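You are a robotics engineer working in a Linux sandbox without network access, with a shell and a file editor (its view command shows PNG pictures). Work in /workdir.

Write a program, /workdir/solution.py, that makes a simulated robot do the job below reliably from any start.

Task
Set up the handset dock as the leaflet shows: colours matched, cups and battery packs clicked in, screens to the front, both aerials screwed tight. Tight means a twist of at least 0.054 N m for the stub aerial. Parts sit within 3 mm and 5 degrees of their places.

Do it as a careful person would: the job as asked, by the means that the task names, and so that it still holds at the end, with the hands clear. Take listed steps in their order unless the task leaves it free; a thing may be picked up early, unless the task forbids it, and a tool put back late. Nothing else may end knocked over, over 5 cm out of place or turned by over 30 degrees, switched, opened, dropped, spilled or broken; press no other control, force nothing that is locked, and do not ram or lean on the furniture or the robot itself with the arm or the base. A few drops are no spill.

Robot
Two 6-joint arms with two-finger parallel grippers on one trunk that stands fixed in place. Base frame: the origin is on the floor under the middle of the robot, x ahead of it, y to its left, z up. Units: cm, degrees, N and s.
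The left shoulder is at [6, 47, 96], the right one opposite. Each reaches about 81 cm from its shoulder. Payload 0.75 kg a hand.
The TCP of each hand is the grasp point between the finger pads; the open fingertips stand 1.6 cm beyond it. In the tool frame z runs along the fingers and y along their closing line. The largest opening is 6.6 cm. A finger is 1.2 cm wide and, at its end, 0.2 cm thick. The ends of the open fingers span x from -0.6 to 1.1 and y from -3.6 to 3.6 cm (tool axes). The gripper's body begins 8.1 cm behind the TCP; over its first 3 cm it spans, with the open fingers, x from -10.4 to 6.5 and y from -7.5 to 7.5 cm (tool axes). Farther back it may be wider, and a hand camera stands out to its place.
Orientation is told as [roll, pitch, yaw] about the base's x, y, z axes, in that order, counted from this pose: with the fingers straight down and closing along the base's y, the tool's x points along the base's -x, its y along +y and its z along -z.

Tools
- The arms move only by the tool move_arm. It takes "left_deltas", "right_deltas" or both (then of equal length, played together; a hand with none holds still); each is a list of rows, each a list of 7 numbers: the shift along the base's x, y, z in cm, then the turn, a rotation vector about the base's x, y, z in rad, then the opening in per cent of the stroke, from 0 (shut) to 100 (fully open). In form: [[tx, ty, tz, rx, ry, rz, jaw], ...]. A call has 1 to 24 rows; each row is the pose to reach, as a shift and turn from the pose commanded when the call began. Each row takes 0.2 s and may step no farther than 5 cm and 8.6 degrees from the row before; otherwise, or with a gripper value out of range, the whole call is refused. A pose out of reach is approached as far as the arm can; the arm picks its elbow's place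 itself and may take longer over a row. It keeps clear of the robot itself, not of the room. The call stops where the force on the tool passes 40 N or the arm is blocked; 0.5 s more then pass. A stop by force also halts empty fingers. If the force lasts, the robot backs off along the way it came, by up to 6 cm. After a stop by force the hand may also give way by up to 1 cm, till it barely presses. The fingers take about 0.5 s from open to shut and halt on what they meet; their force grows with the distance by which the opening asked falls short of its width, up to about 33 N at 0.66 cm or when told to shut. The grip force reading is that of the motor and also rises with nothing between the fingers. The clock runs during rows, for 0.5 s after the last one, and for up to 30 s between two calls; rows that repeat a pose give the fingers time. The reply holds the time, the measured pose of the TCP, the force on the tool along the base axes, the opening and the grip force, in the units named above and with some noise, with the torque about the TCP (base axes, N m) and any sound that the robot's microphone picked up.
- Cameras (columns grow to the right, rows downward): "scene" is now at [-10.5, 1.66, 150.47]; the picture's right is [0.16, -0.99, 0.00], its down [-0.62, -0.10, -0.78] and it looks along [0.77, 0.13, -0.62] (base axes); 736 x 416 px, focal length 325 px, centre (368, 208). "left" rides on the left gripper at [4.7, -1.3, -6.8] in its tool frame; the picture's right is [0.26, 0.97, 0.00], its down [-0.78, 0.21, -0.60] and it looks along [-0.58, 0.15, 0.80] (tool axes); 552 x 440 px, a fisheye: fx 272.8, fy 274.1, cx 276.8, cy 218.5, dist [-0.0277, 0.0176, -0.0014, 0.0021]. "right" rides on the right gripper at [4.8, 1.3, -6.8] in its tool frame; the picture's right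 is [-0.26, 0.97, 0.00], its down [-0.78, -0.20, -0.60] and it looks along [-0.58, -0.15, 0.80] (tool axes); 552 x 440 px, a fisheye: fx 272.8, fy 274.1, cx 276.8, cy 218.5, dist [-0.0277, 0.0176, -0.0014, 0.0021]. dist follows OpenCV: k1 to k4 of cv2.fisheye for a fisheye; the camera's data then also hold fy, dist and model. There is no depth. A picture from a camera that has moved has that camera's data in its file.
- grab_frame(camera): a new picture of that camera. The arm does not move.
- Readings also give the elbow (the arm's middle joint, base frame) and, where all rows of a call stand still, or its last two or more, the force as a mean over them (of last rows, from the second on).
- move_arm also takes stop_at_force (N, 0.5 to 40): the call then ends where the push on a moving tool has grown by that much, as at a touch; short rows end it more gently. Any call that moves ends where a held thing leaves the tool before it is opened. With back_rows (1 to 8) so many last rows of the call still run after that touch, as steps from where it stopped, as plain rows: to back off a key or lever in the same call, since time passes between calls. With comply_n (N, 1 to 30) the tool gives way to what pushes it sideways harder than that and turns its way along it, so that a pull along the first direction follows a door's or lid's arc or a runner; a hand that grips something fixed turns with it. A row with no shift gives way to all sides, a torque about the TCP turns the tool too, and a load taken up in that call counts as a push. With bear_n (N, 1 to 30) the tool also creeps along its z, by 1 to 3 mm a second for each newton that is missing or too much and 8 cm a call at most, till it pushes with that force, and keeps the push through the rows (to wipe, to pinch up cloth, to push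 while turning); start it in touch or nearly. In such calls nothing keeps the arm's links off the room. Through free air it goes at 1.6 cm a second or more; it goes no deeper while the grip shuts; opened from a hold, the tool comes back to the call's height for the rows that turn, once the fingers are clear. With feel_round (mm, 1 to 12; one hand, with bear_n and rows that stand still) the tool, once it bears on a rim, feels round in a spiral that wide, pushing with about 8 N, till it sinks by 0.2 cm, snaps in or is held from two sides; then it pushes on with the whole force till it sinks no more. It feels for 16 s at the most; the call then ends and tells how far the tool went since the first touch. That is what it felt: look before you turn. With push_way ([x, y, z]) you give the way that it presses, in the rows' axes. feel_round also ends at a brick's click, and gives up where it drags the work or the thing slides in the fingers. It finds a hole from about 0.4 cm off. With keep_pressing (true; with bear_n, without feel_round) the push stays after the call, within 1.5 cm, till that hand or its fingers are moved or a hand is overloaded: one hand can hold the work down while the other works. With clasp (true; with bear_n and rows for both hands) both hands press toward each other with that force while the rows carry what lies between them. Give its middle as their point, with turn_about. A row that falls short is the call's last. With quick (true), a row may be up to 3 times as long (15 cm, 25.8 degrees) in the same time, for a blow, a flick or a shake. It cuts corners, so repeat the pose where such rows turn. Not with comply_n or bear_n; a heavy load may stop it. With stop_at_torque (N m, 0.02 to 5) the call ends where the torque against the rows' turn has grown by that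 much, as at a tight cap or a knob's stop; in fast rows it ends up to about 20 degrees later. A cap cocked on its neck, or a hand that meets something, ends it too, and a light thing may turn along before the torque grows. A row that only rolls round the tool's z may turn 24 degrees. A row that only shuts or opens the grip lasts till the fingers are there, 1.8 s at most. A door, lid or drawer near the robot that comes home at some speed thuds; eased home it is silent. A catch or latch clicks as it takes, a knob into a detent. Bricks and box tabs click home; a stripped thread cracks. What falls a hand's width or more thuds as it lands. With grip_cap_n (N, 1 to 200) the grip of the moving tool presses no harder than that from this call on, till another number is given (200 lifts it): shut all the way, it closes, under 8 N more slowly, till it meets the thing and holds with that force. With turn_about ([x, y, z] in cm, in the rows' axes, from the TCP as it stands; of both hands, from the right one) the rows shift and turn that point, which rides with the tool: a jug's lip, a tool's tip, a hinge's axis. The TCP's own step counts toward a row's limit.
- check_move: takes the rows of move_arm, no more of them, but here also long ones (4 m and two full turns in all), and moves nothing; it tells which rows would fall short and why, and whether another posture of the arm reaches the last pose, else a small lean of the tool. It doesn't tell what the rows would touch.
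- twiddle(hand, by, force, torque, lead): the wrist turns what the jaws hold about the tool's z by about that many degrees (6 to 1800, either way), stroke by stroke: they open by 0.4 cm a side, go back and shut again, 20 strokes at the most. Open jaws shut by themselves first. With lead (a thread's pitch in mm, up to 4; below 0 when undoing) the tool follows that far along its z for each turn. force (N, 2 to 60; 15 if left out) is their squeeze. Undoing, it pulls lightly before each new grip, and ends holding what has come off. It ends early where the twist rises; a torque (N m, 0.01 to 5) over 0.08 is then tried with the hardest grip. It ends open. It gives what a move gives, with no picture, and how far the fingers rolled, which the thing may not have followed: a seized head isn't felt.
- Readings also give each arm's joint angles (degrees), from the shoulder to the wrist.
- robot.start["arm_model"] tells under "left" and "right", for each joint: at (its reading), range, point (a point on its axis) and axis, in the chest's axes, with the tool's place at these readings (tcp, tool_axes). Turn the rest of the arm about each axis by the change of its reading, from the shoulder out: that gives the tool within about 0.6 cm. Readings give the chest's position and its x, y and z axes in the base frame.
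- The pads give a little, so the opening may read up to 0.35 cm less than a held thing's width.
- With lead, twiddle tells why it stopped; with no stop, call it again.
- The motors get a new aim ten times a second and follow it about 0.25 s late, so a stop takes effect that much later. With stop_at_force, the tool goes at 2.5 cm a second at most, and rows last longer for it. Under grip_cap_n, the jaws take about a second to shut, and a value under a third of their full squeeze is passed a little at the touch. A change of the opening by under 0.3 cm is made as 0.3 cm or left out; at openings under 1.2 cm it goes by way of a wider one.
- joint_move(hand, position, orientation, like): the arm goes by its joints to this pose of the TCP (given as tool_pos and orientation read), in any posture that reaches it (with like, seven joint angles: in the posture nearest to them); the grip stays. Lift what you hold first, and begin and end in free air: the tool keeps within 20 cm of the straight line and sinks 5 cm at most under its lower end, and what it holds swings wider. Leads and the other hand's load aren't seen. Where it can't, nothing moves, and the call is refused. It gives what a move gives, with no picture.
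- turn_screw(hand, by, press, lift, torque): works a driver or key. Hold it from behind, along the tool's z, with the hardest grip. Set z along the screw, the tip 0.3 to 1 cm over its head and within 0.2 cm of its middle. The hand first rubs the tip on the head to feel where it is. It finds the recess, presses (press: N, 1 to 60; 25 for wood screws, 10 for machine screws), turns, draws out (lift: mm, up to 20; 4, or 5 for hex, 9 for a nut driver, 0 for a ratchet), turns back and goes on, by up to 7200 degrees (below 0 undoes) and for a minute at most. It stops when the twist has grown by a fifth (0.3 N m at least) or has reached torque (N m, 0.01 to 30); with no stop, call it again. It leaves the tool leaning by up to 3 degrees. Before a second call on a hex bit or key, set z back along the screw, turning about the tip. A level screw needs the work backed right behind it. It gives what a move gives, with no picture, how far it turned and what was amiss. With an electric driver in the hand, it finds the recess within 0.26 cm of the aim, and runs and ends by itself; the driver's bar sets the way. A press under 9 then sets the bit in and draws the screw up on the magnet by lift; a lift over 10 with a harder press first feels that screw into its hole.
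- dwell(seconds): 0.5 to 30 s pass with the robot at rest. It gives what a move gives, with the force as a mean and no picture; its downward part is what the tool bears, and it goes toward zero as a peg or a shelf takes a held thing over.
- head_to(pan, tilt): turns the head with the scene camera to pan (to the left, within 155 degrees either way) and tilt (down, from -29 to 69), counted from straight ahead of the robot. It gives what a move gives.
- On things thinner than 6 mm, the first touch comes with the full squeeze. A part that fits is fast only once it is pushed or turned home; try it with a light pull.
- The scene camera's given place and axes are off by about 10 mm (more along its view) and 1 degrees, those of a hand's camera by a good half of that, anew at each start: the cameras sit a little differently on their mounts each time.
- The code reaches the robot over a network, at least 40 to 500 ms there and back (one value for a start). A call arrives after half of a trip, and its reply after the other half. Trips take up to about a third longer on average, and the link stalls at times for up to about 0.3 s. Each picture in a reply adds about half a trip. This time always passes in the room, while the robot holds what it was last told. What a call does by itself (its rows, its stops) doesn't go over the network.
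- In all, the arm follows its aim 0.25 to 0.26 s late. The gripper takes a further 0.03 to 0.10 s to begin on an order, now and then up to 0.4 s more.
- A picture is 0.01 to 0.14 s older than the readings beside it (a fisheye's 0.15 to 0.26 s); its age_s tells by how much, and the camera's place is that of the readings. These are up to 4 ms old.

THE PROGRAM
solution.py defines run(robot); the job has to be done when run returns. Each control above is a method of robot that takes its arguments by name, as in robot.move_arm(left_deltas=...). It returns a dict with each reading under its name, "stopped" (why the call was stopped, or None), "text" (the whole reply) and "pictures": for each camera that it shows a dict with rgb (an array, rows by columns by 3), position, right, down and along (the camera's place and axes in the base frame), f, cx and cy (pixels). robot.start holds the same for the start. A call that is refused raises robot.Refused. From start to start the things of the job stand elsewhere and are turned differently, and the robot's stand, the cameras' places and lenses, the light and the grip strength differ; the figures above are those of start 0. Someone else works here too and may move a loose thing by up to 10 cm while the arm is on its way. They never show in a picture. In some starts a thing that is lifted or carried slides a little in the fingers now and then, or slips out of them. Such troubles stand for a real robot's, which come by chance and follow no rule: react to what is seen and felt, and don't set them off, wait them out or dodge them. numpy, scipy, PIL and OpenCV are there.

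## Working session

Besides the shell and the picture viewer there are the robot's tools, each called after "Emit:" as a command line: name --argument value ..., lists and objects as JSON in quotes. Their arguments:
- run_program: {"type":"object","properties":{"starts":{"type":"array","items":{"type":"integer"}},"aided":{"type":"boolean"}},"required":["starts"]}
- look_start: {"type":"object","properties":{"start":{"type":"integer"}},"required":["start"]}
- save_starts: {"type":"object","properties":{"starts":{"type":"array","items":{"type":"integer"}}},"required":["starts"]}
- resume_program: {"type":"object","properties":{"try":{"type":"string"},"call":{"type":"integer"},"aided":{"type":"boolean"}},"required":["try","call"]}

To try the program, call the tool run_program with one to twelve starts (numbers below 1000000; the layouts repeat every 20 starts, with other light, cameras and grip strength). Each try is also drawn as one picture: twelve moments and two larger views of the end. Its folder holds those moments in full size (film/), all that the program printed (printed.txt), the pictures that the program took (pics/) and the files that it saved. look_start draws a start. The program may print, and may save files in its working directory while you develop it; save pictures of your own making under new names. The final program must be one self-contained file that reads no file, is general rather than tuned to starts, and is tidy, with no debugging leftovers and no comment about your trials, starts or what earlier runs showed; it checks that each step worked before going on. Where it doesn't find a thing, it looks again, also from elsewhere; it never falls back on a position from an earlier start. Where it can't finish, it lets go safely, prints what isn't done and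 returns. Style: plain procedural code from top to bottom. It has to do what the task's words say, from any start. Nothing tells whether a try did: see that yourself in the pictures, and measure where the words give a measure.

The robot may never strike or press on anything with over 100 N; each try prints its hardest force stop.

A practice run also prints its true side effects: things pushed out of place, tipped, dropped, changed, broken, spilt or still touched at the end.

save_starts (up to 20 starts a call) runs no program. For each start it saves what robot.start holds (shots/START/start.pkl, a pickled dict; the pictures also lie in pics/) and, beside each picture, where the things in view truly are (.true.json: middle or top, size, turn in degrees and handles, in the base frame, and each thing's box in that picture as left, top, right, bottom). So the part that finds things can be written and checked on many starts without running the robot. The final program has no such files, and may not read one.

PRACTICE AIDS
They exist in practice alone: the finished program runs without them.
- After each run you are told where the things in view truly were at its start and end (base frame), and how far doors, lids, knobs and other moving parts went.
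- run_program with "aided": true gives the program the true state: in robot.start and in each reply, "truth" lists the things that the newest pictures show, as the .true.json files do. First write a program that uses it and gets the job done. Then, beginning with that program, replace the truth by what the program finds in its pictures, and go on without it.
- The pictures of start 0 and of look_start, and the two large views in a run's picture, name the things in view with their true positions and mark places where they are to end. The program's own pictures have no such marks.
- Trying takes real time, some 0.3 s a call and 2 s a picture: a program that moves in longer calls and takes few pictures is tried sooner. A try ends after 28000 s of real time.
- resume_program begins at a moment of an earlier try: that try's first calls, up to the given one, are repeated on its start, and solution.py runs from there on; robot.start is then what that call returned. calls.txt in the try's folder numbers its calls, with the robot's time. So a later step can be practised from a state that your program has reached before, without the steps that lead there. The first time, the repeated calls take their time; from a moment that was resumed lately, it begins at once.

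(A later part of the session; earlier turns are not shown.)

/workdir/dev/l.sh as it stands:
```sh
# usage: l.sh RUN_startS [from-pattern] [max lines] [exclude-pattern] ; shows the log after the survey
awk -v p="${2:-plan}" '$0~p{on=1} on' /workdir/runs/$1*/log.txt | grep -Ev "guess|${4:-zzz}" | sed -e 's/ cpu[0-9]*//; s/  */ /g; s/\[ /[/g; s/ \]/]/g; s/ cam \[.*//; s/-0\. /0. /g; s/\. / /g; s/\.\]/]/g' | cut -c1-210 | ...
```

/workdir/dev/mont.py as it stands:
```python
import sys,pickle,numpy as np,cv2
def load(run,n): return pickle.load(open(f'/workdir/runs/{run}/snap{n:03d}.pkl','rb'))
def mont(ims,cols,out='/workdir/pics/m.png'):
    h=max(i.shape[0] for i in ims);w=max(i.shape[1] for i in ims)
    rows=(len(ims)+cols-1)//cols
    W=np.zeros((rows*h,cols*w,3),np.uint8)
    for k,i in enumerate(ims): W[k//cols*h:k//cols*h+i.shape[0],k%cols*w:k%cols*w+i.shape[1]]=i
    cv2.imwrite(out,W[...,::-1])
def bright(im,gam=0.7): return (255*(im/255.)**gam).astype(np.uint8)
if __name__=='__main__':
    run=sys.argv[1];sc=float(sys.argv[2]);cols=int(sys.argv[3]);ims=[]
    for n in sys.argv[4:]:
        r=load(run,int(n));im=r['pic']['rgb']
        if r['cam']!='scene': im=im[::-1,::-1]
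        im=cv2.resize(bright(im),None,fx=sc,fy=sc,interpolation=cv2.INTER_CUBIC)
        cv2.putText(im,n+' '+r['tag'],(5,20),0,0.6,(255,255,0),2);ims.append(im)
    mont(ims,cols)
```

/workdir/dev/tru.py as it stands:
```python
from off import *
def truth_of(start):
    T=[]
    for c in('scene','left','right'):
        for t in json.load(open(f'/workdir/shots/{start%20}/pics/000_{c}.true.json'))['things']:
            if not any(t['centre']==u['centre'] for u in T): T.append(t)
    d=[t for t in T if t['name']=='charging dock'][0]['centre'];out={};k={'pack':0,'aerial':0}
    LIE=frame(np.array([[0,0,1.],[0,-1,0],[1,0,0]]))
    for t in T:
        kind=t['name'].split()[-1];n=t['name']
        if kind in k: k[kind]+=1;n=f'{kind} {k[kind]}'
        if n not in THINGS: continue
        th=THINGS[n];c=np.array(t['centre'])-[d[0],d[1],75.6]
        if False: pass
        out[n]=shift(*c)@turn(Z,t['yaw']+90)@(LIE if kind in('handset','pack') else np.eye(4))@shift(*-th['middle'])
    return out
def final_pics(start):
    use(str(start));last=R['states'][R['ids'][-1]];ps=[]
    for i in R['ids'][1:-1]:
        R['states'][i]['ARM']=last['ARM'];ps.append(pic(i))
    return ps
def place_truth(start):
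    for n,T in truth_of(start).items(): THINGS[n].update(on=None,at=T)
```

```bash
cd /workdir; ls runs | tail -8; ls runs/016_start10; grep -n "plan\|ATTEMPT\|CLICK\|LOST\|!!" runs/016_start10/log.txt | sed -e 's/ cpu[0-9]*//; s/  */ /g' | cut -c1-230 | head -90
```

```text
013_start102
013_start107
013_start113
014_start0
014_start10
015_start3
016_start0
016_start10
calls.pkl
calls.txt
film
film.png
fits.pkl
log.txt
pics
printed.txt
solution.py
states.pkl
183:[66 131s] plan green cup right total 1.75 pick 0.0 place 0.0 to [-12.5 -12. 2.1] [0. 0. 1.] grasp [0. 0. 1.78] dir [ 0. 0. -1.] [ 0. -0. -1.] [ 54. 40. 83. 4. 56. 113.]
194:[89 172s] plan green cup left total 0.21 pick 0.01 place 0.02 to [-0. 1. 4.34] [ 0. -0. 1.] grasp [ 0. -0.01 1.78] dir [ 0.13 -0.23 -0.97] [-0. -0.26 -0.97] [-42. 46. 68. -11. 54. 49.]
202:[104 197s] ATTEMPT green cup left 0 [-1. 1.]
218:[122 214s] !! move_arm None ['heard: snap']
220:[122 214s] CLICK
221:[127 219s] plan blue cup right total 1.83 pick 0.0 place -0.0 to [-12.5 -12. 2.1] [0. 0. 1.] grasp [0. 0. 1.78] dir [ 0. -0. -1.] [-0. 0. -1.] [ 54. 40. 83. 4. 57. -66.]
232:[150 257s] plan blue cup left total 0.29 pick 0.01 place 0.02 to [ 0.02 11.02 4.33] [ 0. -0. 1.] grasp [0. 0.01 1.78] dir [ 0.13 -0.22 -0.97] [ 0. 0.26 -0.97] [ -43. 47. 67. 14. 74. -141.]
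240:[168 289s] ATTEMPT blue cup left 0 [-1. 1.]
254:[187 307s] ATTEMPT blue cup left 1 [ 1. -1.]
269:[204 323s] !! move_arm None ['heard: snap']
271:[204 323s] CLICK
272:[209 328s] plan yellow cup right total 2.08 pick 0.75 place 1.11 to [-0.04 -8.91 4.33] [ 0. -0. 1.] grasp [ 0. -0.15 2.66] dir [-0.01 0.26 -0.97] [-0. 0.26 -0.97] [ 42. 50. 59. 17. 61. 126.]
301:[218 345s] plan yellow cup right total 6.56 pick 0.77 place 1.46 to [-12.5 0. 3.1] [ 0. -1. 0.] grasp [ 0. -1.49 1.82] dir [ 0.01 -0.26 -0.97] [ 0. 0.97 -0.26] [ 48. 49. 99. 131. 53. -155.]
313:[246 385s] plan yellow cup left total 2.3 pick 0.01 place 0.01 to [-12.5 -6. 3.1] [ 0. -1. 0.] grasp [0. 0.02 1.81] dir [ 0. 0.26 -0.97] [-0. -0.26 -0.97] [ -57. 41. 81. -9. 44. -145.]
324:[274 429s] plan yellow cup right total 0.64 pick 0.32 place 0.18 to [-0.04 -8.91 4.33] [ 0. -0. 1.] grasp [0. 0.01 1.79] dir [ 0. 0.71 -0.71] [-0. 0.71 -0.71] [ 34. 46. 81. 65. 41. -100.]
332:[291 461s] ATTEMPT yellow cup right 0 [-1. -1.]
353:[314 485s] NOCLICK
354:[316 488s] ATTEMPT yellow cup right 1 [1. 1.]
375:[337 509s] NOCLICK
376:[339 512s] ATTEMPT yellow cup right 2 [-1. 1.]
390:[357 529s] ATTEMPT yellow cup right 3 [ 1. -1.]
411:[378 550s] NOCLICK
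412:[385 558s] plan pack 1 left total 0.22 pick 0.02 place 0.0 to [ 3.39 39.02 2.94] [ 1. 0. -0.] grasp [1.58 0. 0. ] dir [ 0. 0. -1.] [-0. -0. -1.] [-4. 30. 99. 3. 49. -8.]
420:[397 576s] ATTEMPT pack 1 left 0 [ 1. -1.]
430:[409 589s] ATTEMPT pack 1 left 1 [-1. 1.]
453:[429 607s] plan green handset left total 2.99 pick 0.04 place 0.11 to [-12.5 30. 6.5] [0. 0. 1.] grasp [-0.02 0. 6.99] dir [-0.5 0.01 -0.86] [-0.43 -0.75 -0.5 ] [ 6. 31. 117. -42. 79. 148.]
532:[460 646s] plan green handset left total 0.48 pick 0.1 place 0.07 to [-0.1 1.07 9.51] [-0. -0. 1.] grasp [0.01 0. 6.98] dir [ 0.13 0.22 -0.97] [ 0.26 0. -0.97] [-50. 42. 65. 15. 62. -60.]
595:[469 666s] plan green handset left total 0.45 pick 0.06 place 0.07 to [-0.1 1.07 9.51] [-0. -0. 1.] grasp [0.01 0. 6.98] dir [ 0.1 0.24 -0.97] [ 0.26 0. -0.97] [-50. 41. 66. 15. 61. 120.]
668:[485 694s] plan green handset left total 0.48 pick 0.09 place 0.07 to [-0.1 1.07 9.51] [-0. -0. 1.] grasp [0.01 0. 6.98] dir [ 0.13 0.22 -0.97] [ 0.26 0. -0.97] [-50. 42. 65. 15. 62. -60.]
799:[496 716s] plan green handset left total 0.48 pick 0.09 place 0.07 to [-0.1 1.07 9.51] [-0. -0. 1.] grasp [0.01 0. 6.98] dir [ 0.14 0.22 -0.97] [ 0.26 0. -0.97] [-50. 42. 65. 15. 62. -60.]
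978:[557 851s] plan green handset left total 0.49 pick 0.11 place 0.07 to [-0.1 1.07 9.51] [-0. -0. 1.] grasp [0.01 0. 6.98] dir [ 0.14 0.22 -0.97] [ 0.26 0. -0.97] [-50. 42. 65. 15. 62. -60.]
1049:[565 865s] plan green handset left total 0.47 pick 0.09 place 0.07 to [-0.1 1.07 9.51] [-0. -0. 1.] grasp [0.01 0. 6.98] dir [ 0.13 0.22 -0.97] [ 0.26 0. -0.97] [-50. 42. 65. 15. 62. -60.]
1120:[574 881s] plan green handset left total 0.47 pick 0.09 place 0.07 to [-0.1 1.07 9.51] [-0. -0. 1.] grasp [0.01 0. 6.98] dir [ 0.13 0.22 -0.97] [ 0.26 0. -0.97] [-50. 42. 65. 15. 62. -60.]
1215:[585 903s] plan green handset left total 0.47 pick 0.09 place 0.07 to [-0.1 1.07 9.51] [-0. -0. 1.] grasp [0.01 0. 6.98] dir [ 0.13 0.22 -0.97] [ 0.26 0. -0.97] [-50. 42. 65. 15. 62. -60.]
1346:[596 924s] plan green handset left total 0.47 pick 0.09 place 0.07 to [-0.1 1.07 9.51] [-0. -0. 1.] grasp [0.01 0. 6.98] dir [ 0.13 0.22 -0.97] [ 0.26 0. -0.97] [-50. 42. 65. 15. 62. -60.]
1477:[607 945s] plan green handset left total 0.48 pick 0.09 place 0.07 to [-0.1 1.07 9.51] [-0. -0. 1.] grasp [0.01 0. 6.98] dir [ 0.13 0.22 -0.97] [ 0.26 0. -0.97] [-50. 42. 65. 15. 62. -60.]
1632:[644 1026s] plan pack 2 left total 0.2 pick 0.0 place 0.0 to [ 3.32 30.53 2.94] [ 1. 0. -0.] grasp [1.58 0. 0. ] dir [ 0. 0. -1.] [-0. -0. -1.] [-15. 32. 96. 3. 51. -22.]
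1640:[655 1042s] ATTEMPT pack 2 left 0 [ 1. -1.]
1651:[668 1055s] ATTEMPT pack 2 left 1 [-1. 1.]
1674:[689 1074s] plan blue handset left total 2.62 pick 0.04 place 0.09 to [ 0. 30. 6.5] [0. 0. 1.] grasp [-0.02 0. 6.99] dir [-0.5 -0.02 -0.87] [-0.43 -0.75 -0.5 ] [ 4. 46. 83. -43. 91. 135.]
1685:[712 1102s] plan blue handset left total 0.25 pick 0.02 place 0.05 to [-0.12 11.07 9.51] [-0. -0. 1.] grasp [0. 0. 6.98] dir [ 0. -0. -1.] [-0. -0. -1.] [-38. 35. 76. 3. 67. -43.]
1760:[721 1120s] plan blue handset left total 2.69 pick 0.3 place 0.1 to [ 0. 36. 1.31] [-1. 0. 0.] grasp [0.02 0. 3. ] dir [-0.07 -1. 0. ] [ 0. 0. -1.] [-12. 24. 115. 3. 38. 133.]
1761:[723 1132s] !! move_arm None ['the left wrist leant on something, up to 31 N', 'hardest press of base, trunk or arm so far: 31 N']
1764:[725 1134s] !! move_arm None ['the left wrist leant on something, up to 37 N', 'hardest press of base, trunk or arm so far: 37 N']
1765:[726 1135s] !! move_arm stopped in row 3 (left hand): the arm was blocked (hand on something outside); the commanded pose is now the measured one ['the left wrist leant on something, up to 41 N', 'hardest press of base, trunk
1766:[727 1136s] !! joint_move None ['the left wrist leant on something, up to 8 N', 'hardest press of base, trunk or arm so far: 41 N']
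1767:[728 1141s] !! move_arm None ['the left wrist leant on something, up to 9 N', 'hardest press of base, trunk or arm so far: 41 N']
1768:[730 1144s] !! move_arm None ['hardest press of base, trunk or arm so far: 41 N']
1769:[731 1148s] !! move_arm None ['hardest press of base, trunk or arm so far: 41 N']
1770:[732 1151s] !! move_arm None ['hardest press of base, trunk or arm so far: 41 N']
1771:[734 1155s] !! move_arm None ['hardest press of base, trunk or arm so far: 41 N']
1772:[735 1159s] !! move_arm None ['hardest press of base, trunk or arm so far: 41 N']
1773:[736 1162s] !! move_arm None ['hardest press of base, trunk or arm so far: 41 N']
1786:[737 1162s] plan blue handset left total 4.99 pick 2.16 place 0.21 to [ 0. 36. 1.31] [-1. 0. 0.] grasp [0.02 0. 3.01] dir [ 0.81 -0.31 -0.5 ] [-0.43 -0.25 -0.87] [ 1. 49. 74. -11. 82. 150.]
1787:[738 1167s] !! move_arm None ['hardest press of base, trunk or arm so far: 41 N']
1788:[739 1171s] !! move_arm None ['hardest press of base, trunk or arm so far: 41 N']
1851:[741 1173s] !! move_arm None ['hardest press of base, trunk or arm so far: 41 N']
1852:[742 1174s] !! move_arm None ['hardest press of base, trunk or arm so far: 41 N']
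1853:[743 1178s] !! move_arm None ['hardest press of base, trunk or arm so far: 41 N']
1854:[745 1182s] !! move_arm None ['hardest press of base, trunk or arm so far: 41 N']
1895:[747 1189s] !! move_arm None ['hardest press of base, trunk or arm so far: 41 N']
1936:[749 1195s] !! move_arm None ['hardest press of base, trunk or arm so far: 41 N']
1937:[750 1198s] !! move_arm None ['hardest press of base, trunk or arm so far: 41 N']
1938:[751 1201s] !! move_arm None ['hardest press of base, trunk or arm so far: 41 N']
1939:[753 1204s] !! move_arm None ['hardest press of base, trunk or arm so far: 41 N']
1940:[754 1209s] !! move_arm None ['hardest press of base, trunk or arm so far: 41 N']
1941:[756 1213s] !! move_arm None ['hardest press of base, trunk or arm so far: 41 N']
1942:[758 1217s] !! move_arm None ['hardest press of base, trunk or arm so far: 41 N']
1943:[759 1220s] !! move_arm None ['hardest press of base, trunk or arm so far: 41 N']
1944:[761 1225s] !! move_arm None ['hardest press of base, trunk or arm so far: 41 N']
1945:[763 1229s] !! move_arm None ['hardest press of base, trunk or arm so far: 41 N']
1946:[764 1232s] !! move_arm None ['hardest press of base, trunk or arm so far: 41 N']
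1947:[766 1234s] !! move_arm None ['hardest press of base, trunk or arm so far: 41 N']
1948:[767 1238s] !! move_arm None ['hardest press of base, trunk or arm so far: 41 N']
1949:[768 1241s] !! move_arm None ['hardest press of base, trunk or arm so far: 41 N']
1950:[770 1244s] !! move_arm None ['hardest press of base, trunk or arm so far: 41 N']
1951:[772 1248s] !! move_arm None ['hardest press of base, trunk or arm so far: 41 N']
1952:[774 1252s] !! move_arm None ['hardest press of base, trunk or arm so far: 41 N']
2033:[776 1263s] !! move_arm None ['hardest press of base, trunk or arm so far: 41 N']
2034:[777 1267s] !! move_arm None ['hardest press of base, trunk or arm so far: 41 N']
2035:[778 1269s] !! move_arm None ['hardest press of base, trunk or arm so far: 41 N']
2036:[780 1272s] !! move_arm None ['hardest press of base, trunk or arm so far: 41 N']
2037:[781 1277s] !! move_arm None ['hardest press of base, trunk or arm so far: 41 N']
2038:[783 1281s] !! move_arm None ['hardest press of base, trunk or arm so far: 41 N']
2039:[785 1285s] !! move_arm None ['hardest press of base, trunk or arm so far: 41 N']
2040:[787 1288s] !! move_arm None ['hardest press of base, trunk or arm so far: 41 N']
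2041:[789 1292s] !! move_arm None ['hardest press of base, trunk or arm so far: 41 N']
2042:[790 1295s] !! move_arm None ['hardest press of base, trunk or arm so far: 41 N']
2043:[792 1298s] !! move_arm None ['hardest press of base, trunk or arm so far: 41 N']
2044:[793 1302s] !! move_arm None ['hardest press of base, trunk or arm so far: 41 N']
```

```bash
cd /workdir; sed -n '272,300p;453,480p;525,560p' runs/016_start10/log.txt | sed -e 's/ cpu[0-9]*//; s/  */ /g; s/\[ /[/g; s/ \]/]/g; s/ cam \[.*//; s/-0\. /0. /g; s/\. / /g; s/\.\]/]/g' | cut -c1-180
```

```text
[209 328s] plan yellow cup right total 2.08 pick 0.75 place 1.11 to [-0.04 -8.91 4.33] [0 0 1] grasp [0 -0.15 2.66] dir [-0.01 0.26 -0.97] [0 0.26 -0.97] [42 50 59 17 61 126]
[212 338s] fit 92 [212] | yellow cup 0.67 127 [-0.07 -0.11 -0.01] [0 0 -0.9]
[212 338s] TRUTH yellow cup [-2 -30.5 2.1] mine-true [-0.04 -0.05 -0] yaw 2.0 tilt 0
[216 341s] fit 93 [216] | yellow cup 0.60 133 [-0.01 0.04 -0.02] [0 0 0.4]
[216 341s] TRUTH yellow cup [-2 -30.5 2.1] mine-true [-0.05 -0.01 -0.02] yaw 2.0 tilt 0
[216 341s] fit 94 [216] | yellow cup 0.60 133 [-0.17 0.22 -0.02] [0 0 0.1]
[216 341s] TRUTH yellow cup [-2 -30.5 2.1] mine-true [-0.05 -0.01 -0.02] yaw 2.0 tilt 0
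[216 341s] guess yellow cup [-2.05 -30.51 2.08] [0 0 1] 0.6 132.9 0.84 13.59
[216 341s] fit 95 [216] | yellow cup 0.70 98 [0.04 0.23 -0] [0 0 0.1]
[216 341s] TRUTH yellow cup [-2 -30.5 2.1] mine-true [0.16 0 -0] yaw 2.0 tilt 0
[216 341s] guess yellow cup [-1.84 -30.5 2.1] [0 0 -1] 0.7 98.0 0.84 17.57
[216 341s] fit 96 [216] | yellow cup 0.70 99 [0.04 0.23 -0] [0 0 0]
[216 341s] TRUTH yellow cup [-2 -30.5 2.1] mine-true [0.16 0 -0] yaw 2.0 tilt 0
[216 341s] guess yellow cup [-1.84 -30.5 2.1] [0 0 -1] 0.7 99.0 0.83 16.97
[216 341s] fit 97 [216] | yellow cup 0.60 120 [0.07 0.23 -0.02] [0 0 0.1]
[216 341s] TRUTH yellow cup [-2 -30.5 2.1] mine-true [0.19 -0.01 -0.02] yaw 2.0 tilt 0
[216 341s] guess yellow cup [-1.81 -30.51 2.08] [0 0 1] 0.6 120.5 0.83 12.24
[216 341s] fit 98 [216] | yellow cup 0.51 103 [-0.14 0.25 -0] [0 0 4.6]
[216 341s] TRUTH yellow cup [-2 -30.5 2.1] mine-true [-0.03 0.04 -0.2] yaw 2.0 tilt 0
[216 341s] guess yellow cup [-2.03 -30.46 1.9] [1 0 -0] 0.51 103.2 0.8 3.89
[216 341s] fit 99 [216] | yellow cup 0.51 99 [-0.15 0.25 -0] [0 0 4.3]
[216 341s] TRUTH yellow cup [-2 -30.5 2.1] mine-true [-0.04 0.04 -0.2] yaw 2.0 tilt 0
[216 341s] guess yellow cup [-2.04 -30.46 1.9] [1 0 0] 0.51 99.03 0.8 3.84
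[216 341s] fit 100 [216] | yellow cup 0.44 139 [-0.07 0.25 -0] [0 0 4.2]
[216 341s] TRUTH yellow cup [-2 -30.5 2.1] mine-true [0.04 0.05 -0.2] yaw 2.0 tilt 0
[216 341s] guess yellow cup [-1.96 -30.45 1.9] [-1 0 0] 0.44 139.26 0.83 -0.89
[216 341s] fit 101 [216] | yellow cup 0.47 117 [-0.14 0.25 0] [0 0 4.6]
[216 341s] TRUTH yellow cup [-2 -30.5 2.1] mine-true [-0.03 0.04 -0.2] yaw 2.0 tilt 0
[216 341s] guess yellow cup [-2.03 -30.46 1.9] [-1 0 -0] 0.47 116.66 0.81 1.61
[429 607s] plan green handset left total 2.99 pick 0.04 place 0.11 to [-12.5 30 6.5] [0 0 1] grasp [-0.02 0 6.99] dir [-0.5 0.01 -0.86] [-0.43 -0.75 -0.5] [6 31 117 -42 79 148]
[431 610s] fit 125 [431] | green handset 0.96 196 [-0.01 0 -0.03] [0 0 -0]
[431 610s] TRUTH green handset [2.3 38.8 1.3] mine-true [0.09 0.05 -0.07] yaw -1.0 tilt 0
[434 613s] fit 126 [434] | green handset 0.89 139 [-0.01 -0.01 -0.02] [0 0 0]
[434 613s] TRUTH green handset [2.3 38.8 1.3] mine-true [0.08 0.04 -0.09] yaw -1.0 tilt 0
[445 628s] fit 127 [445] | green handset 0.84 110 [-0.01 -0.07 -0.01] [0 -0.1 0.1]
[445 628s] TRUTH green handset [-12.2 30.1 14.2] mine-true [-0.07 -0.05 -0.04] yaw 240.0 tilt 90
[450 633s] down [-0.02 -0.03 -0.06] [-0.2 0.1 -0] F [-1 1 2] M [0.03, 0.13, -0.05] gap 5.13
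[451 634s] down [-0.02 -0.08 -0.06] [-0.2 0.1 -0.1] F [0 1 4] M [0.2, 0.26, -0.1] gap 5.13
[456 639s] fit 128 [456] | green handset 0.55 116 [0.01 0.24 -0] [0 0 -3.3]
[456 639s] TRUTH green handset [-12.4 30 6.5] mine-true [-0.05 0.21 -0] yaw 240.0 tilt 90
[456 639s] fit 129 [456] | green handset 0.11 184 [0.42 0.83 -0] [0 0 -1]
[456 639s] TRUTH green handset [-12.4 30 6.5] mine-true [-5.04 -10.92 -0] yaw 240.0 tilt 90
[456 639s] guess green handset [-17.44 19.08 6.5] [0 0 1] 0.11 183.69 0.15 -1.5
[456 639s] fit 130 [456] | green handset 0.13 161 [0.39 0.84 -0] [0 0 -0.8]
[456 639s] TRUTH green handset [-12.4 30 6.5] mine-true [-5.07 -10.9 -0] yaw 240.0 tilt 90
[456 639s] guess green handset [-17.47 19.1 6.5] [0 0 -1] 0.13 160.66 0.32 -5.18
[456 639s] fit 131 [456] | green handset 0.13 155 [0.43 0.8 -0] [0 0 -1]
[456 639s] TRUTH green handset [-12.4 30 6.5] mine-true [-5.03 -10.94 -0] yaw 240.0 tilt 90
[456 639s] guess green handset [-17.43 19.06 6.5] [0 0 -1] 0.13 154.69 0.43 -9.28
[456 639s] fit 132 [456] | green handset 0.13 159 [0.37 0.83 -0] [0 0 -0.8]
[456 639s] TRUTH green handset [-12.4 30 6.5] mine-true [-5.08 -10.91 -0] yaw 240.0 tilt 90
[456 639s] guess green handset [-17.48 19.09 6.5] [0 0 1] 0.13 158.66 0.44 -9.87
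[456 639s] fit 133 [456] | green handset 0.13 121 [-0.33 -0.25 0] [0 0 1.7]
[456 639s] TRUTH green handset [-12.4 30 6.5] mine-true [-10.79 -12.36 -0.6] yaw 240.0 tilt 90
[456 639s] guess green handset [-23.19 17.64 5.9] [0 0 1] 0.13 121.27 0.51 -10.02
[456 639s] fit 134 [456] | green handset 0.14 108 [-0.33 -0.24 0] [0 0 1.8]
[456 639s] TRUTH green handset [-12.4 30 6.5] mine-true [-10.78 -12.36 -0.6] yaw 240.0 tilt 90
[460 646s] guess green handset [-12.43 30.2 6.5] [0 0 1] 0.88 145.13 0.96 58.34
[460 646s] fit 150 [460, 458] | green handset 0.83 146 [-0.14 0.1 -0] [0 0 11.1]
[460 646s] guess green handset [-12.42 30.19 6.5] [0 0 -1] 0.83 146.13 0.95 50.01
[460 646s] fit 151 [460, 458] | green handset 0.64 146 [-0.21 -0.01 -0] [0 0 10.5]
[460 646s] guess green handset [-12.5 30.09 6.5] [0 0 -1] 0.64 146.0 0.95 25.5
[460 646s] fit 152 [460, 458] | green handset 0.64 146 [-0.21 -0.02 -0] [0 0 10.7]
[460 646s] guess green handset [-12.5 30.07 6.5] [0 0 1] 0.64 146.0 0.93 23.87
[460 646s] plan green handset left total 0.48 pick 0.1 place 0.07 to [-0.1 1.07 9.51] [0 0 1] grasp [0.01 0 6.98] dir [0.13 0.22 -0.97] [0.26 0 -0.97] [-50 42 65 15 62 -60]
[463 656s] fit 153 [463] | green handset 0.32 126 [-0.09 -0.29 -0.01] [0 0 1.6]
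[463 656s] TRUTH green handset [-12.4 30 6.5] mine-true [-0.12 -0.09 -0.01] yaw 240.0 tilt 90
[463 656s] fit 154 [463] | green handset 0.25 227 [0.29 0.16 0] [0 0 -0.5]
[463 656s] TRUTH green handset [-12.4 30 6.5] mine-true [1.61 7.14 -5.19] yaw 240.0 tilt 90
[463 656s] guess green handset [-10.79 37.14 1.31] [1 0 -0] 0.25 227.46 0.65 -19.43
[463 656s] fit 155 [463] | green handset 0.30 215 [0.33 -0.06 -0] [0 0 -5.5]
[463 656s] TRUTH green handset [-12.4 30 6.5] mine-true [1.65 6.92 -5.19] yaw 240.0 tilt 90
[463 656s] guess green handset [-10.75 36.92 1.31] [1 0 0] 0.3 215.02 0.57 -10.47
[463 656s] fit 156 [463] | green handset 0.44 210 [-0.03 -0.39 -0] [0 0 -0.4]
[463 656s] TRUTH green handset [-12.4 30 6.5] mine-true [1.29 6.59 -5.19] yaw 240.0 tilt 90
[463 656s] guess green handset [-11.11 36.59 1.31] [-1 0 0] 0.44 209.91 0.49 -0.43
[463 656s] fit 157 [463] | green handset 0.44 208 [-0.03 -0.39 -0] [0 0 -0.4]
[463 656s] TRUTH green handset [-12.4 30 6.5] mine-true [1.29 6.59 -5.19] yaw 240.0 tilt 90
[463 656s] guess green handset [-11.11 36.59 1.31] [-1 0 -0] 0.44 207.91 0.51 -0.75
[463 656s] fit 158 [463] | green handset 0.29 218 [-0.22 0.16 -0] [0 0 4.7]
[463 656s] TRUTH green handset [-12.4 30 6.5] mine-true [3.29 5.99 -5.19] yaw 240.0 tilt 90
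[463 656s] guess green handset [-9.11 35.99 1.31] [1 0 0] 0.29 218.23 0.56 -10.8
[463 656s] fit 159 [463] | green handset 0.29 216 [-0.02 0.23 0] [0 0 -1]
[463 656s] TRUTH green handset [-12.4 30 6.5] mine-true [3.49 6.06 -5.19] yaw 240.0 tilt 90
[463 656s] guess green handset [-8.91 36.06 1.31] [1 0 0] 0.29 216.23 0.65 -14.23
[463 656s] fit 160 [463] | green handset 0.44 212 [-0.34 -0.31 -0] [0 0 -0.7]
[463 656s] TRUTH green handset [-12.4 30 6.5] mine-true [3.18 5.52 -5.19] yaw 240.0 tilt 90
[463 656s] guess green handset [-9.22 35.52 1.31] [-1 0 -0] 0.44 212.06 0.49 -0.28
[463 656s] fit 161 [463] | green handset 0.45 207 [-0.34 -0.31 -0] [0 0 -0.7]
[463 656s] TRUTH green handset [-12.4 30 6.5] mine-true [3.18 5.52 -5.19] yaw 240.0 tilt 90
[463 656s] guess green handset [-9.22 35.52 1.31] [-1 0 0] 0.45 207.06 0.47 -0.2
[463 656s] fit 162 [463] | green handset 0.16 212 [0.27 -0.4 0] [0 0 -0.1]
[463 656s] TRUTH green handset [-12.4 30 6.5] mine-true [3.65 4.4 -3.9] yaw 240.0 tilt 90
```

```bash
cd /workdir; cat dev/off.py; cat dev/z.py; cat dev/ed.py
```

```text
"""offline access to a run: from off import *; use(run); pic(n)"""
import sys,os,json,pickle,glob,types
sys.path.insert(0,'/workdir');os.makedirs('/tmp/off',exist_ok=True);os.chdir('/tmp/off')
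import solution as S
from solution import *
from mont import mont
R={}
def stream(p):
    f=open(p,'rb');out=[]
    while True:
        try: out.append(pickle.load(f))
        except EOFError: return out
def use(run):
    d=glob.glob(f'/workdir/runs/{run}*' if '_' in run else f'/workdir/runs/*_start{run}');d=sorted(d)[-1]
    R.clear();R.update(d=d,states=dict(stream(d+'/states.pkl')))
    files=sorted((int(os.path.basename(f).split('_')[0]),f) for f in glob.glob(d+'/pics/*.png'));files=[f for f in files if f[0]>0]
    ids=sorted(R['states']);R['files']=dict(zip(ids[::-1],files[::-1]));R['ids']=ids
    THINGS.clear();add_kit();open('log.txt','w')
    for f in('states.pkl','fits.pkl'): open(f,'w')
def setstate(s):
    ARM.update({h:dict(a) for h,a in s['ARM'].items()});LINK.update(s['link']);LINK['reading']=s['reading']
    for n,t in s['things'].items(): THINGS[n].update(t)
def state(n): setstate(R['states'][n])
def pic(n):
    state(n);f=R['files'][n][1];p=json.load(open(f[:-4]+'.json'));cam=f[:-4].split('_')[-1]
    p=p.get('camera',p) if isinstance(p.get('camera'),dict) else p
    p={k:(np.array(v) if isinstance(v,list) else v) for k,v in p.items()};p['rgb']=cv2.imread(f)[...,::-1]
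    LINK['robot']=types.SimpleNamespace(grab_frame=lambda camera:{'pictures':{camera:p}})
    DEV['calls']=n-1
    return grab(cam) if cam=='scene' else look(cam)
def show(p,things=None,cam=None,sc=2,mask=True,crop=None):
    im=(255*(p['rgb']/255.)**0.7).astype(np.uint8)
    if mask:
        e=cv2.morphologyEx(p['hidden'],cv2.MORPH_GRADIENT,np.ones((2,2)))>0;im[e]=(0,255,255)
    im=cv2.resize(im,None,fx=sc,fy=sc,interpolation=cv2.INTER_CUBIC);sc_=present_scene();allp=[]
    for t in things if things is not None else [t for t in placed() if t['kind']!='ground']:
        E=visible_edges(p,p['pose'] if cam is None else cam,sc_,t)
        if not len(E['points']): continue
        o,r,w=edge_response(p,E,3);met=(r*(np.abs(o)<.8)).max(1)>.4;allp.append(E['places'])
        for q,m,ww in zip(E['places'],met,w):
            x,y=np.round((q+.5)*sc-.5).astype(int);im[y:y+1+(sc>2),x:x+1+(sc>2)]=(255,255,255) if m else (255,0,0) if ww>.5 else (255,0,255)
    if crop and allp:
        c=((np.vstack(allp).min(0)+np.vstack(allp).max(0))/2*sc).astype(int);x0=int(np.clip(c[0]-crop//2,0,im.shape[1]-crop));y0=int(np.clip(c[1]-crop//2,0,im.shape[0]-crop));im=im[y0:y0+crop,x0:x0+crop]
    im=im[::-1,::-1].copy() if 'dist' in p else im
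    cv2.putText(im,str(p['id']),(5,20),0,0.6,(255,255,0),2);return im
def fitrec(k):
    if 'fits' not in R: R['fits']={f['n']:f for f in stream(R['d']+'/fits.pkl')}
    f=R['fits'][k];ps=[]
    for (i,_),pose in f['pics']: p=pic(i);p['pose']=pose;ps.append(p)
    setstate(f['state']);n=len(f['names']);cams=[moved(p['pose'],s,p['pose'][:3,3]) for p,s in zip(ps,f['steps'][n:])]
    return f,ps,cams
def showfit(k,sc=2,crop=None,every=False):
    f,ps,cams=fitrec(k);return [show(p,None if every else [THINGS[n] for n in f['names']],c,sc,crop=crop) for p,c in zip(ps,cams)]
if __name__=='__main__':
    use(sys.argv[1]);sc,cols,crop=float(sys.argv[2]),int(sys.argv[3]),int(sys.argv[4]);ims=[]
    for a in sys.argv[5:]: ims+=showfit(int(a[1:]),sc,crop) if a[0]=='f' else [show(pic(int(a)),sc=sc,crop=crop)]
    mont(ims,cols)
"""z.py RUN scale cols  n:x:y:w:h ... : raw crops (rotated by 180) with pixel ticks"""
from off import *
use(sys.argv[1]);sc=float(sys.argv[2]);ims=[]
for a in sys.argv[4:]:
    n,x,y,w,h=map(int,a.split(':'));im=cv2.imread(R['files'][n][1])[::-1,::-1,::-1]
    c=im[y:y+h,x:x+w].astype(float);c=(255*np.clip(c/np.percentile(c,99.5),0,1)**0.6).astype(np.uint8)
    c=cv2.resize(c,None,fx=sc,fy=sc,interpolation=cv2.INTER_CUBIC);cv2.putText(c,str(n),(5,20),0,0.6,(255,255,0),2);ims.append(c)
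mont(ims,int(sys.argv[3]))
def sub(f,a,b):
    f='/workdir/src/'+f;s=open(f).read();assert s.count(a)==1,(f,a,s.count(a));open(f,'w').write(s.replace(a,b))
def redef(f,name,text):
    "replace a whole top-level function"
    import re
    f='/workdir/src/'+f;s=open(f).read();m=re.search(r'^def '+name+r'\(.*?(?=\n\n\n|\n\Z)',s,re.S|re.M);assert m,name
    open(f,'w').write(s[:m.start()]+text.strip('\n')+s[m.end():])
```

```bash
cd /workdir; python3 dev/off.py 016_start10 1.5 2 0 f93 f128 f153 f127
```

```text
(no output)
```

View /workdir/pics/m.png

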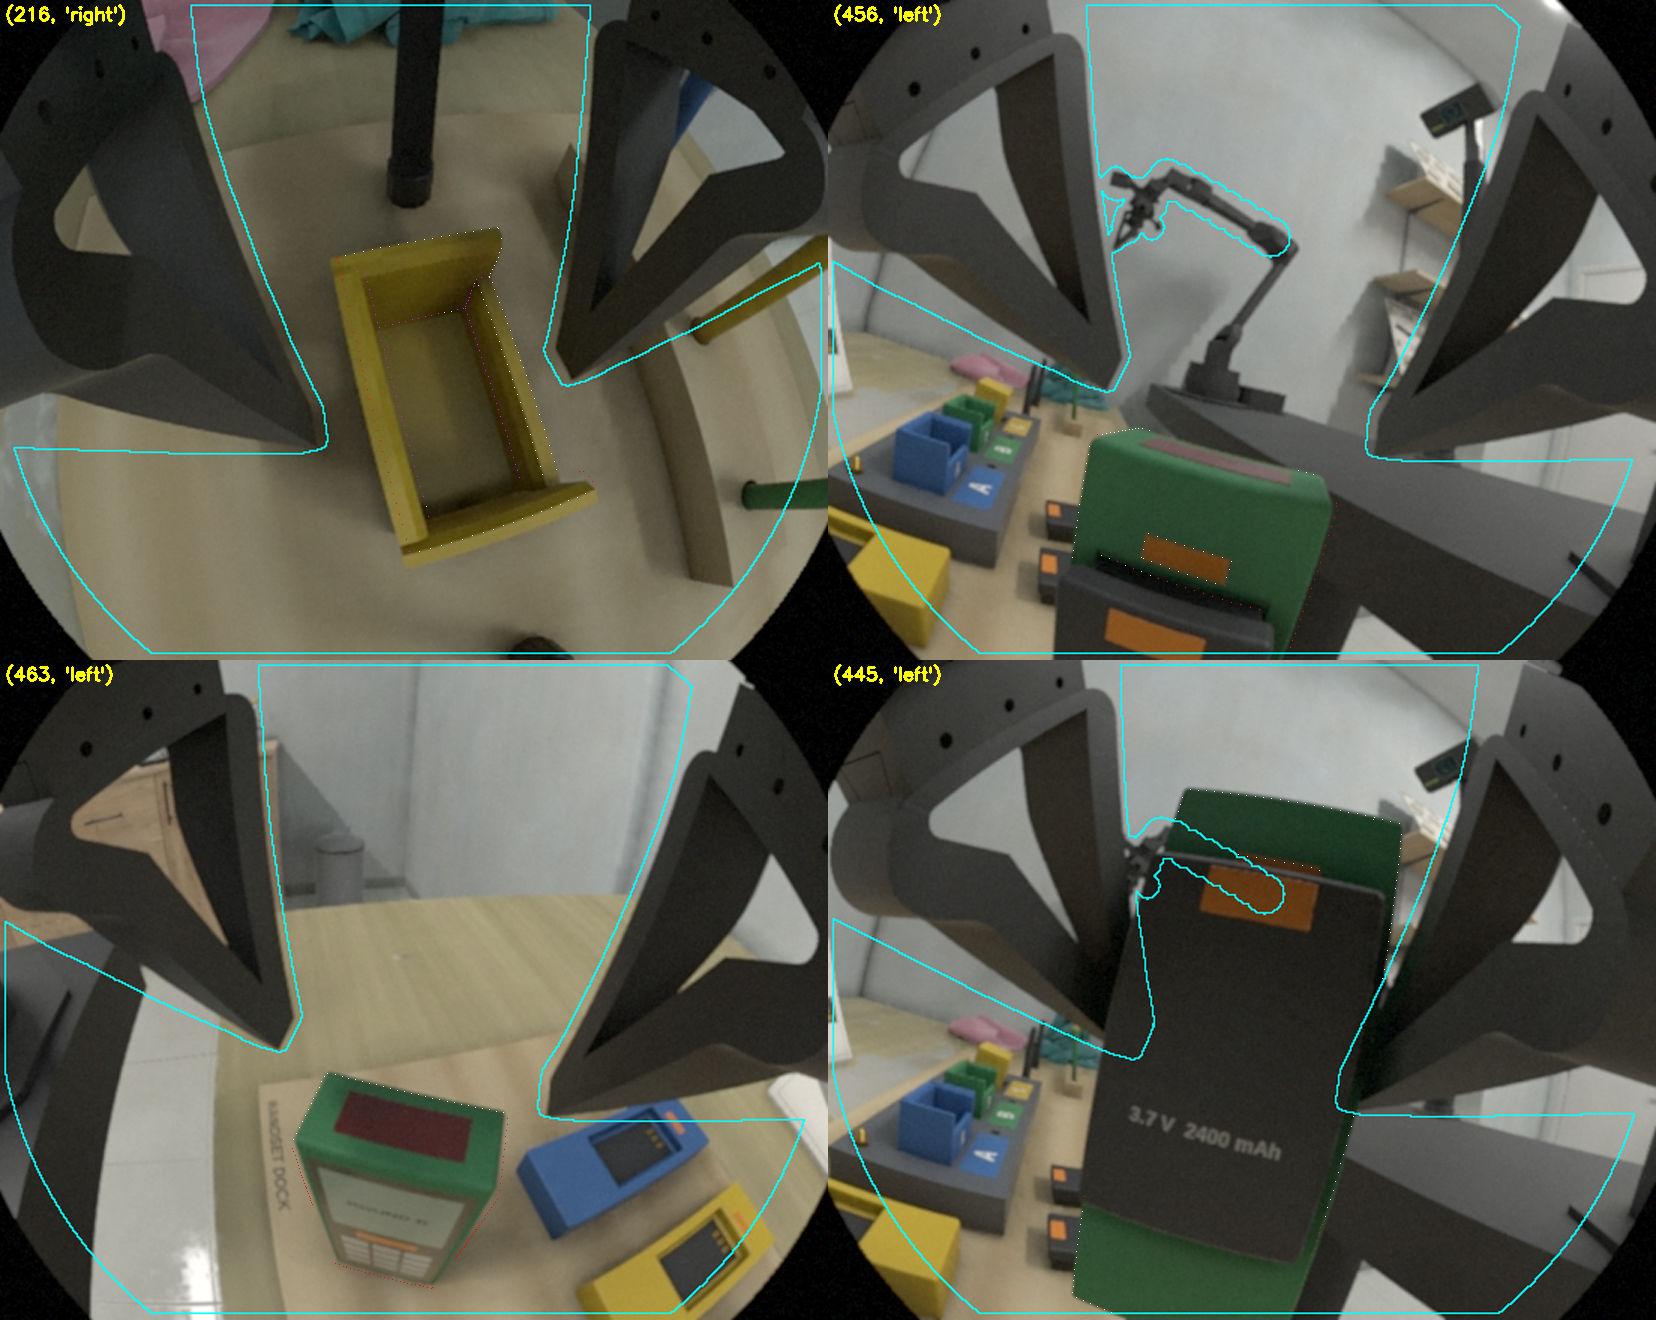

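```bash
cd /workdir; cat dev/shapefit.py | head -70; python3 dev/z.py 016_start10 3.5 2 463:160:255:200:180 456:140:270:220:170 460:170:130:200:200 458:170:130:200:200
```

```text
from tru import *
import time
S.dev_fit=lambda *a:None
def data(run='015_start3',start=3):
    use(run);shots={}
    for l in open(R['d']+'/log.txt'):
        if 'SHOT' in l: a=l.split('SHOT ')[1];shots.setdefault(a.split(' (')[0],[]).append(int(a.split('(')[1].split(',')[0]))
    P={n:[pic(i) for i in ids] for n,ids in shots.items()};state(R['ids'][-1]);return P
def rebuild(name,solids):
    old=THINGS[name];add_thing(name,old['kind'],solids);new=THINGS[name];THINGS[name]=old
    old.update({k:new[k] for k in new if k not in('on','at')})
def score(groups):
    tot=n=0;scene=present_scene()
    for name,ps,cams in groups:
        for p,c in zip(ps,cams):
            E=visible_edges(p,c,scene,THINGS[name])
            if not len(E['points']): continue
            o,r,w=edge_response(p,E,4);t,sure=likeliest_edge(o,r,np.zeros(len(w)),2.5)
            tot+=(w*np.minimum(sure,1)*np.exp(-.5*(t/1.0)**2)).sum();n+=w.sum()
    return tot/n
def optimise(P,names,make,par,rounds=3,free=None,step=.04):
    groups=[]
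    def build():
        for n in set(x[0] for x in names): rebuild(n,make(n.split()[0],**par))
    for r in range(rounds):
        build();groups=[]
        for n,key,sl in names:
            ps=P[key][sl];t=THINGS[n];cams=fit(ps,[(t,FIXED if n=='dock' else rest_leeway(t,where(t)))],6 if r==0 else 2,leeway(.1,.25));groups.append((n,ps,cams))
        print('round',r,round(score(groups),3),[round(THINGS[n]['support'],2) for n,_,_ in names])
        for k in free or par:
            v=par[k];xs=v+step*np.array([-3,-2,-1,-.5,0,.5,1,2,3])*(1 if r<rounds-1 else .5);ys=[]
            for x in xs:
                par[k]=max(x,.005) if v>0 else x
                try: build();ys.append(score(groups))
                except Exception as e: ys.append(0)
            ys=np.array(ys);w=np.maximum(ys-ys.max()+.25*(ys.max()-ys.min())+1e-9,0)**2;par[k]=round(max(float(w@xs/w.sum()),.005) if v>0 else float(w@xs/w.sum()),3)
            if r==rounds-1: print(f'   {k} {par[k]} ({1000*(ys.max()-ys.min()):.0f})',end='')
    print();build();return groups
def view(groups,sc=3,crop=560,cols=4,every=1):
    mont([show(p,[THINGS[n]],c,sc,crop=crop) for n,ps,cams in groups for p,c in zip(ps,cams)][::every],cols)
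A=slice(None)
```

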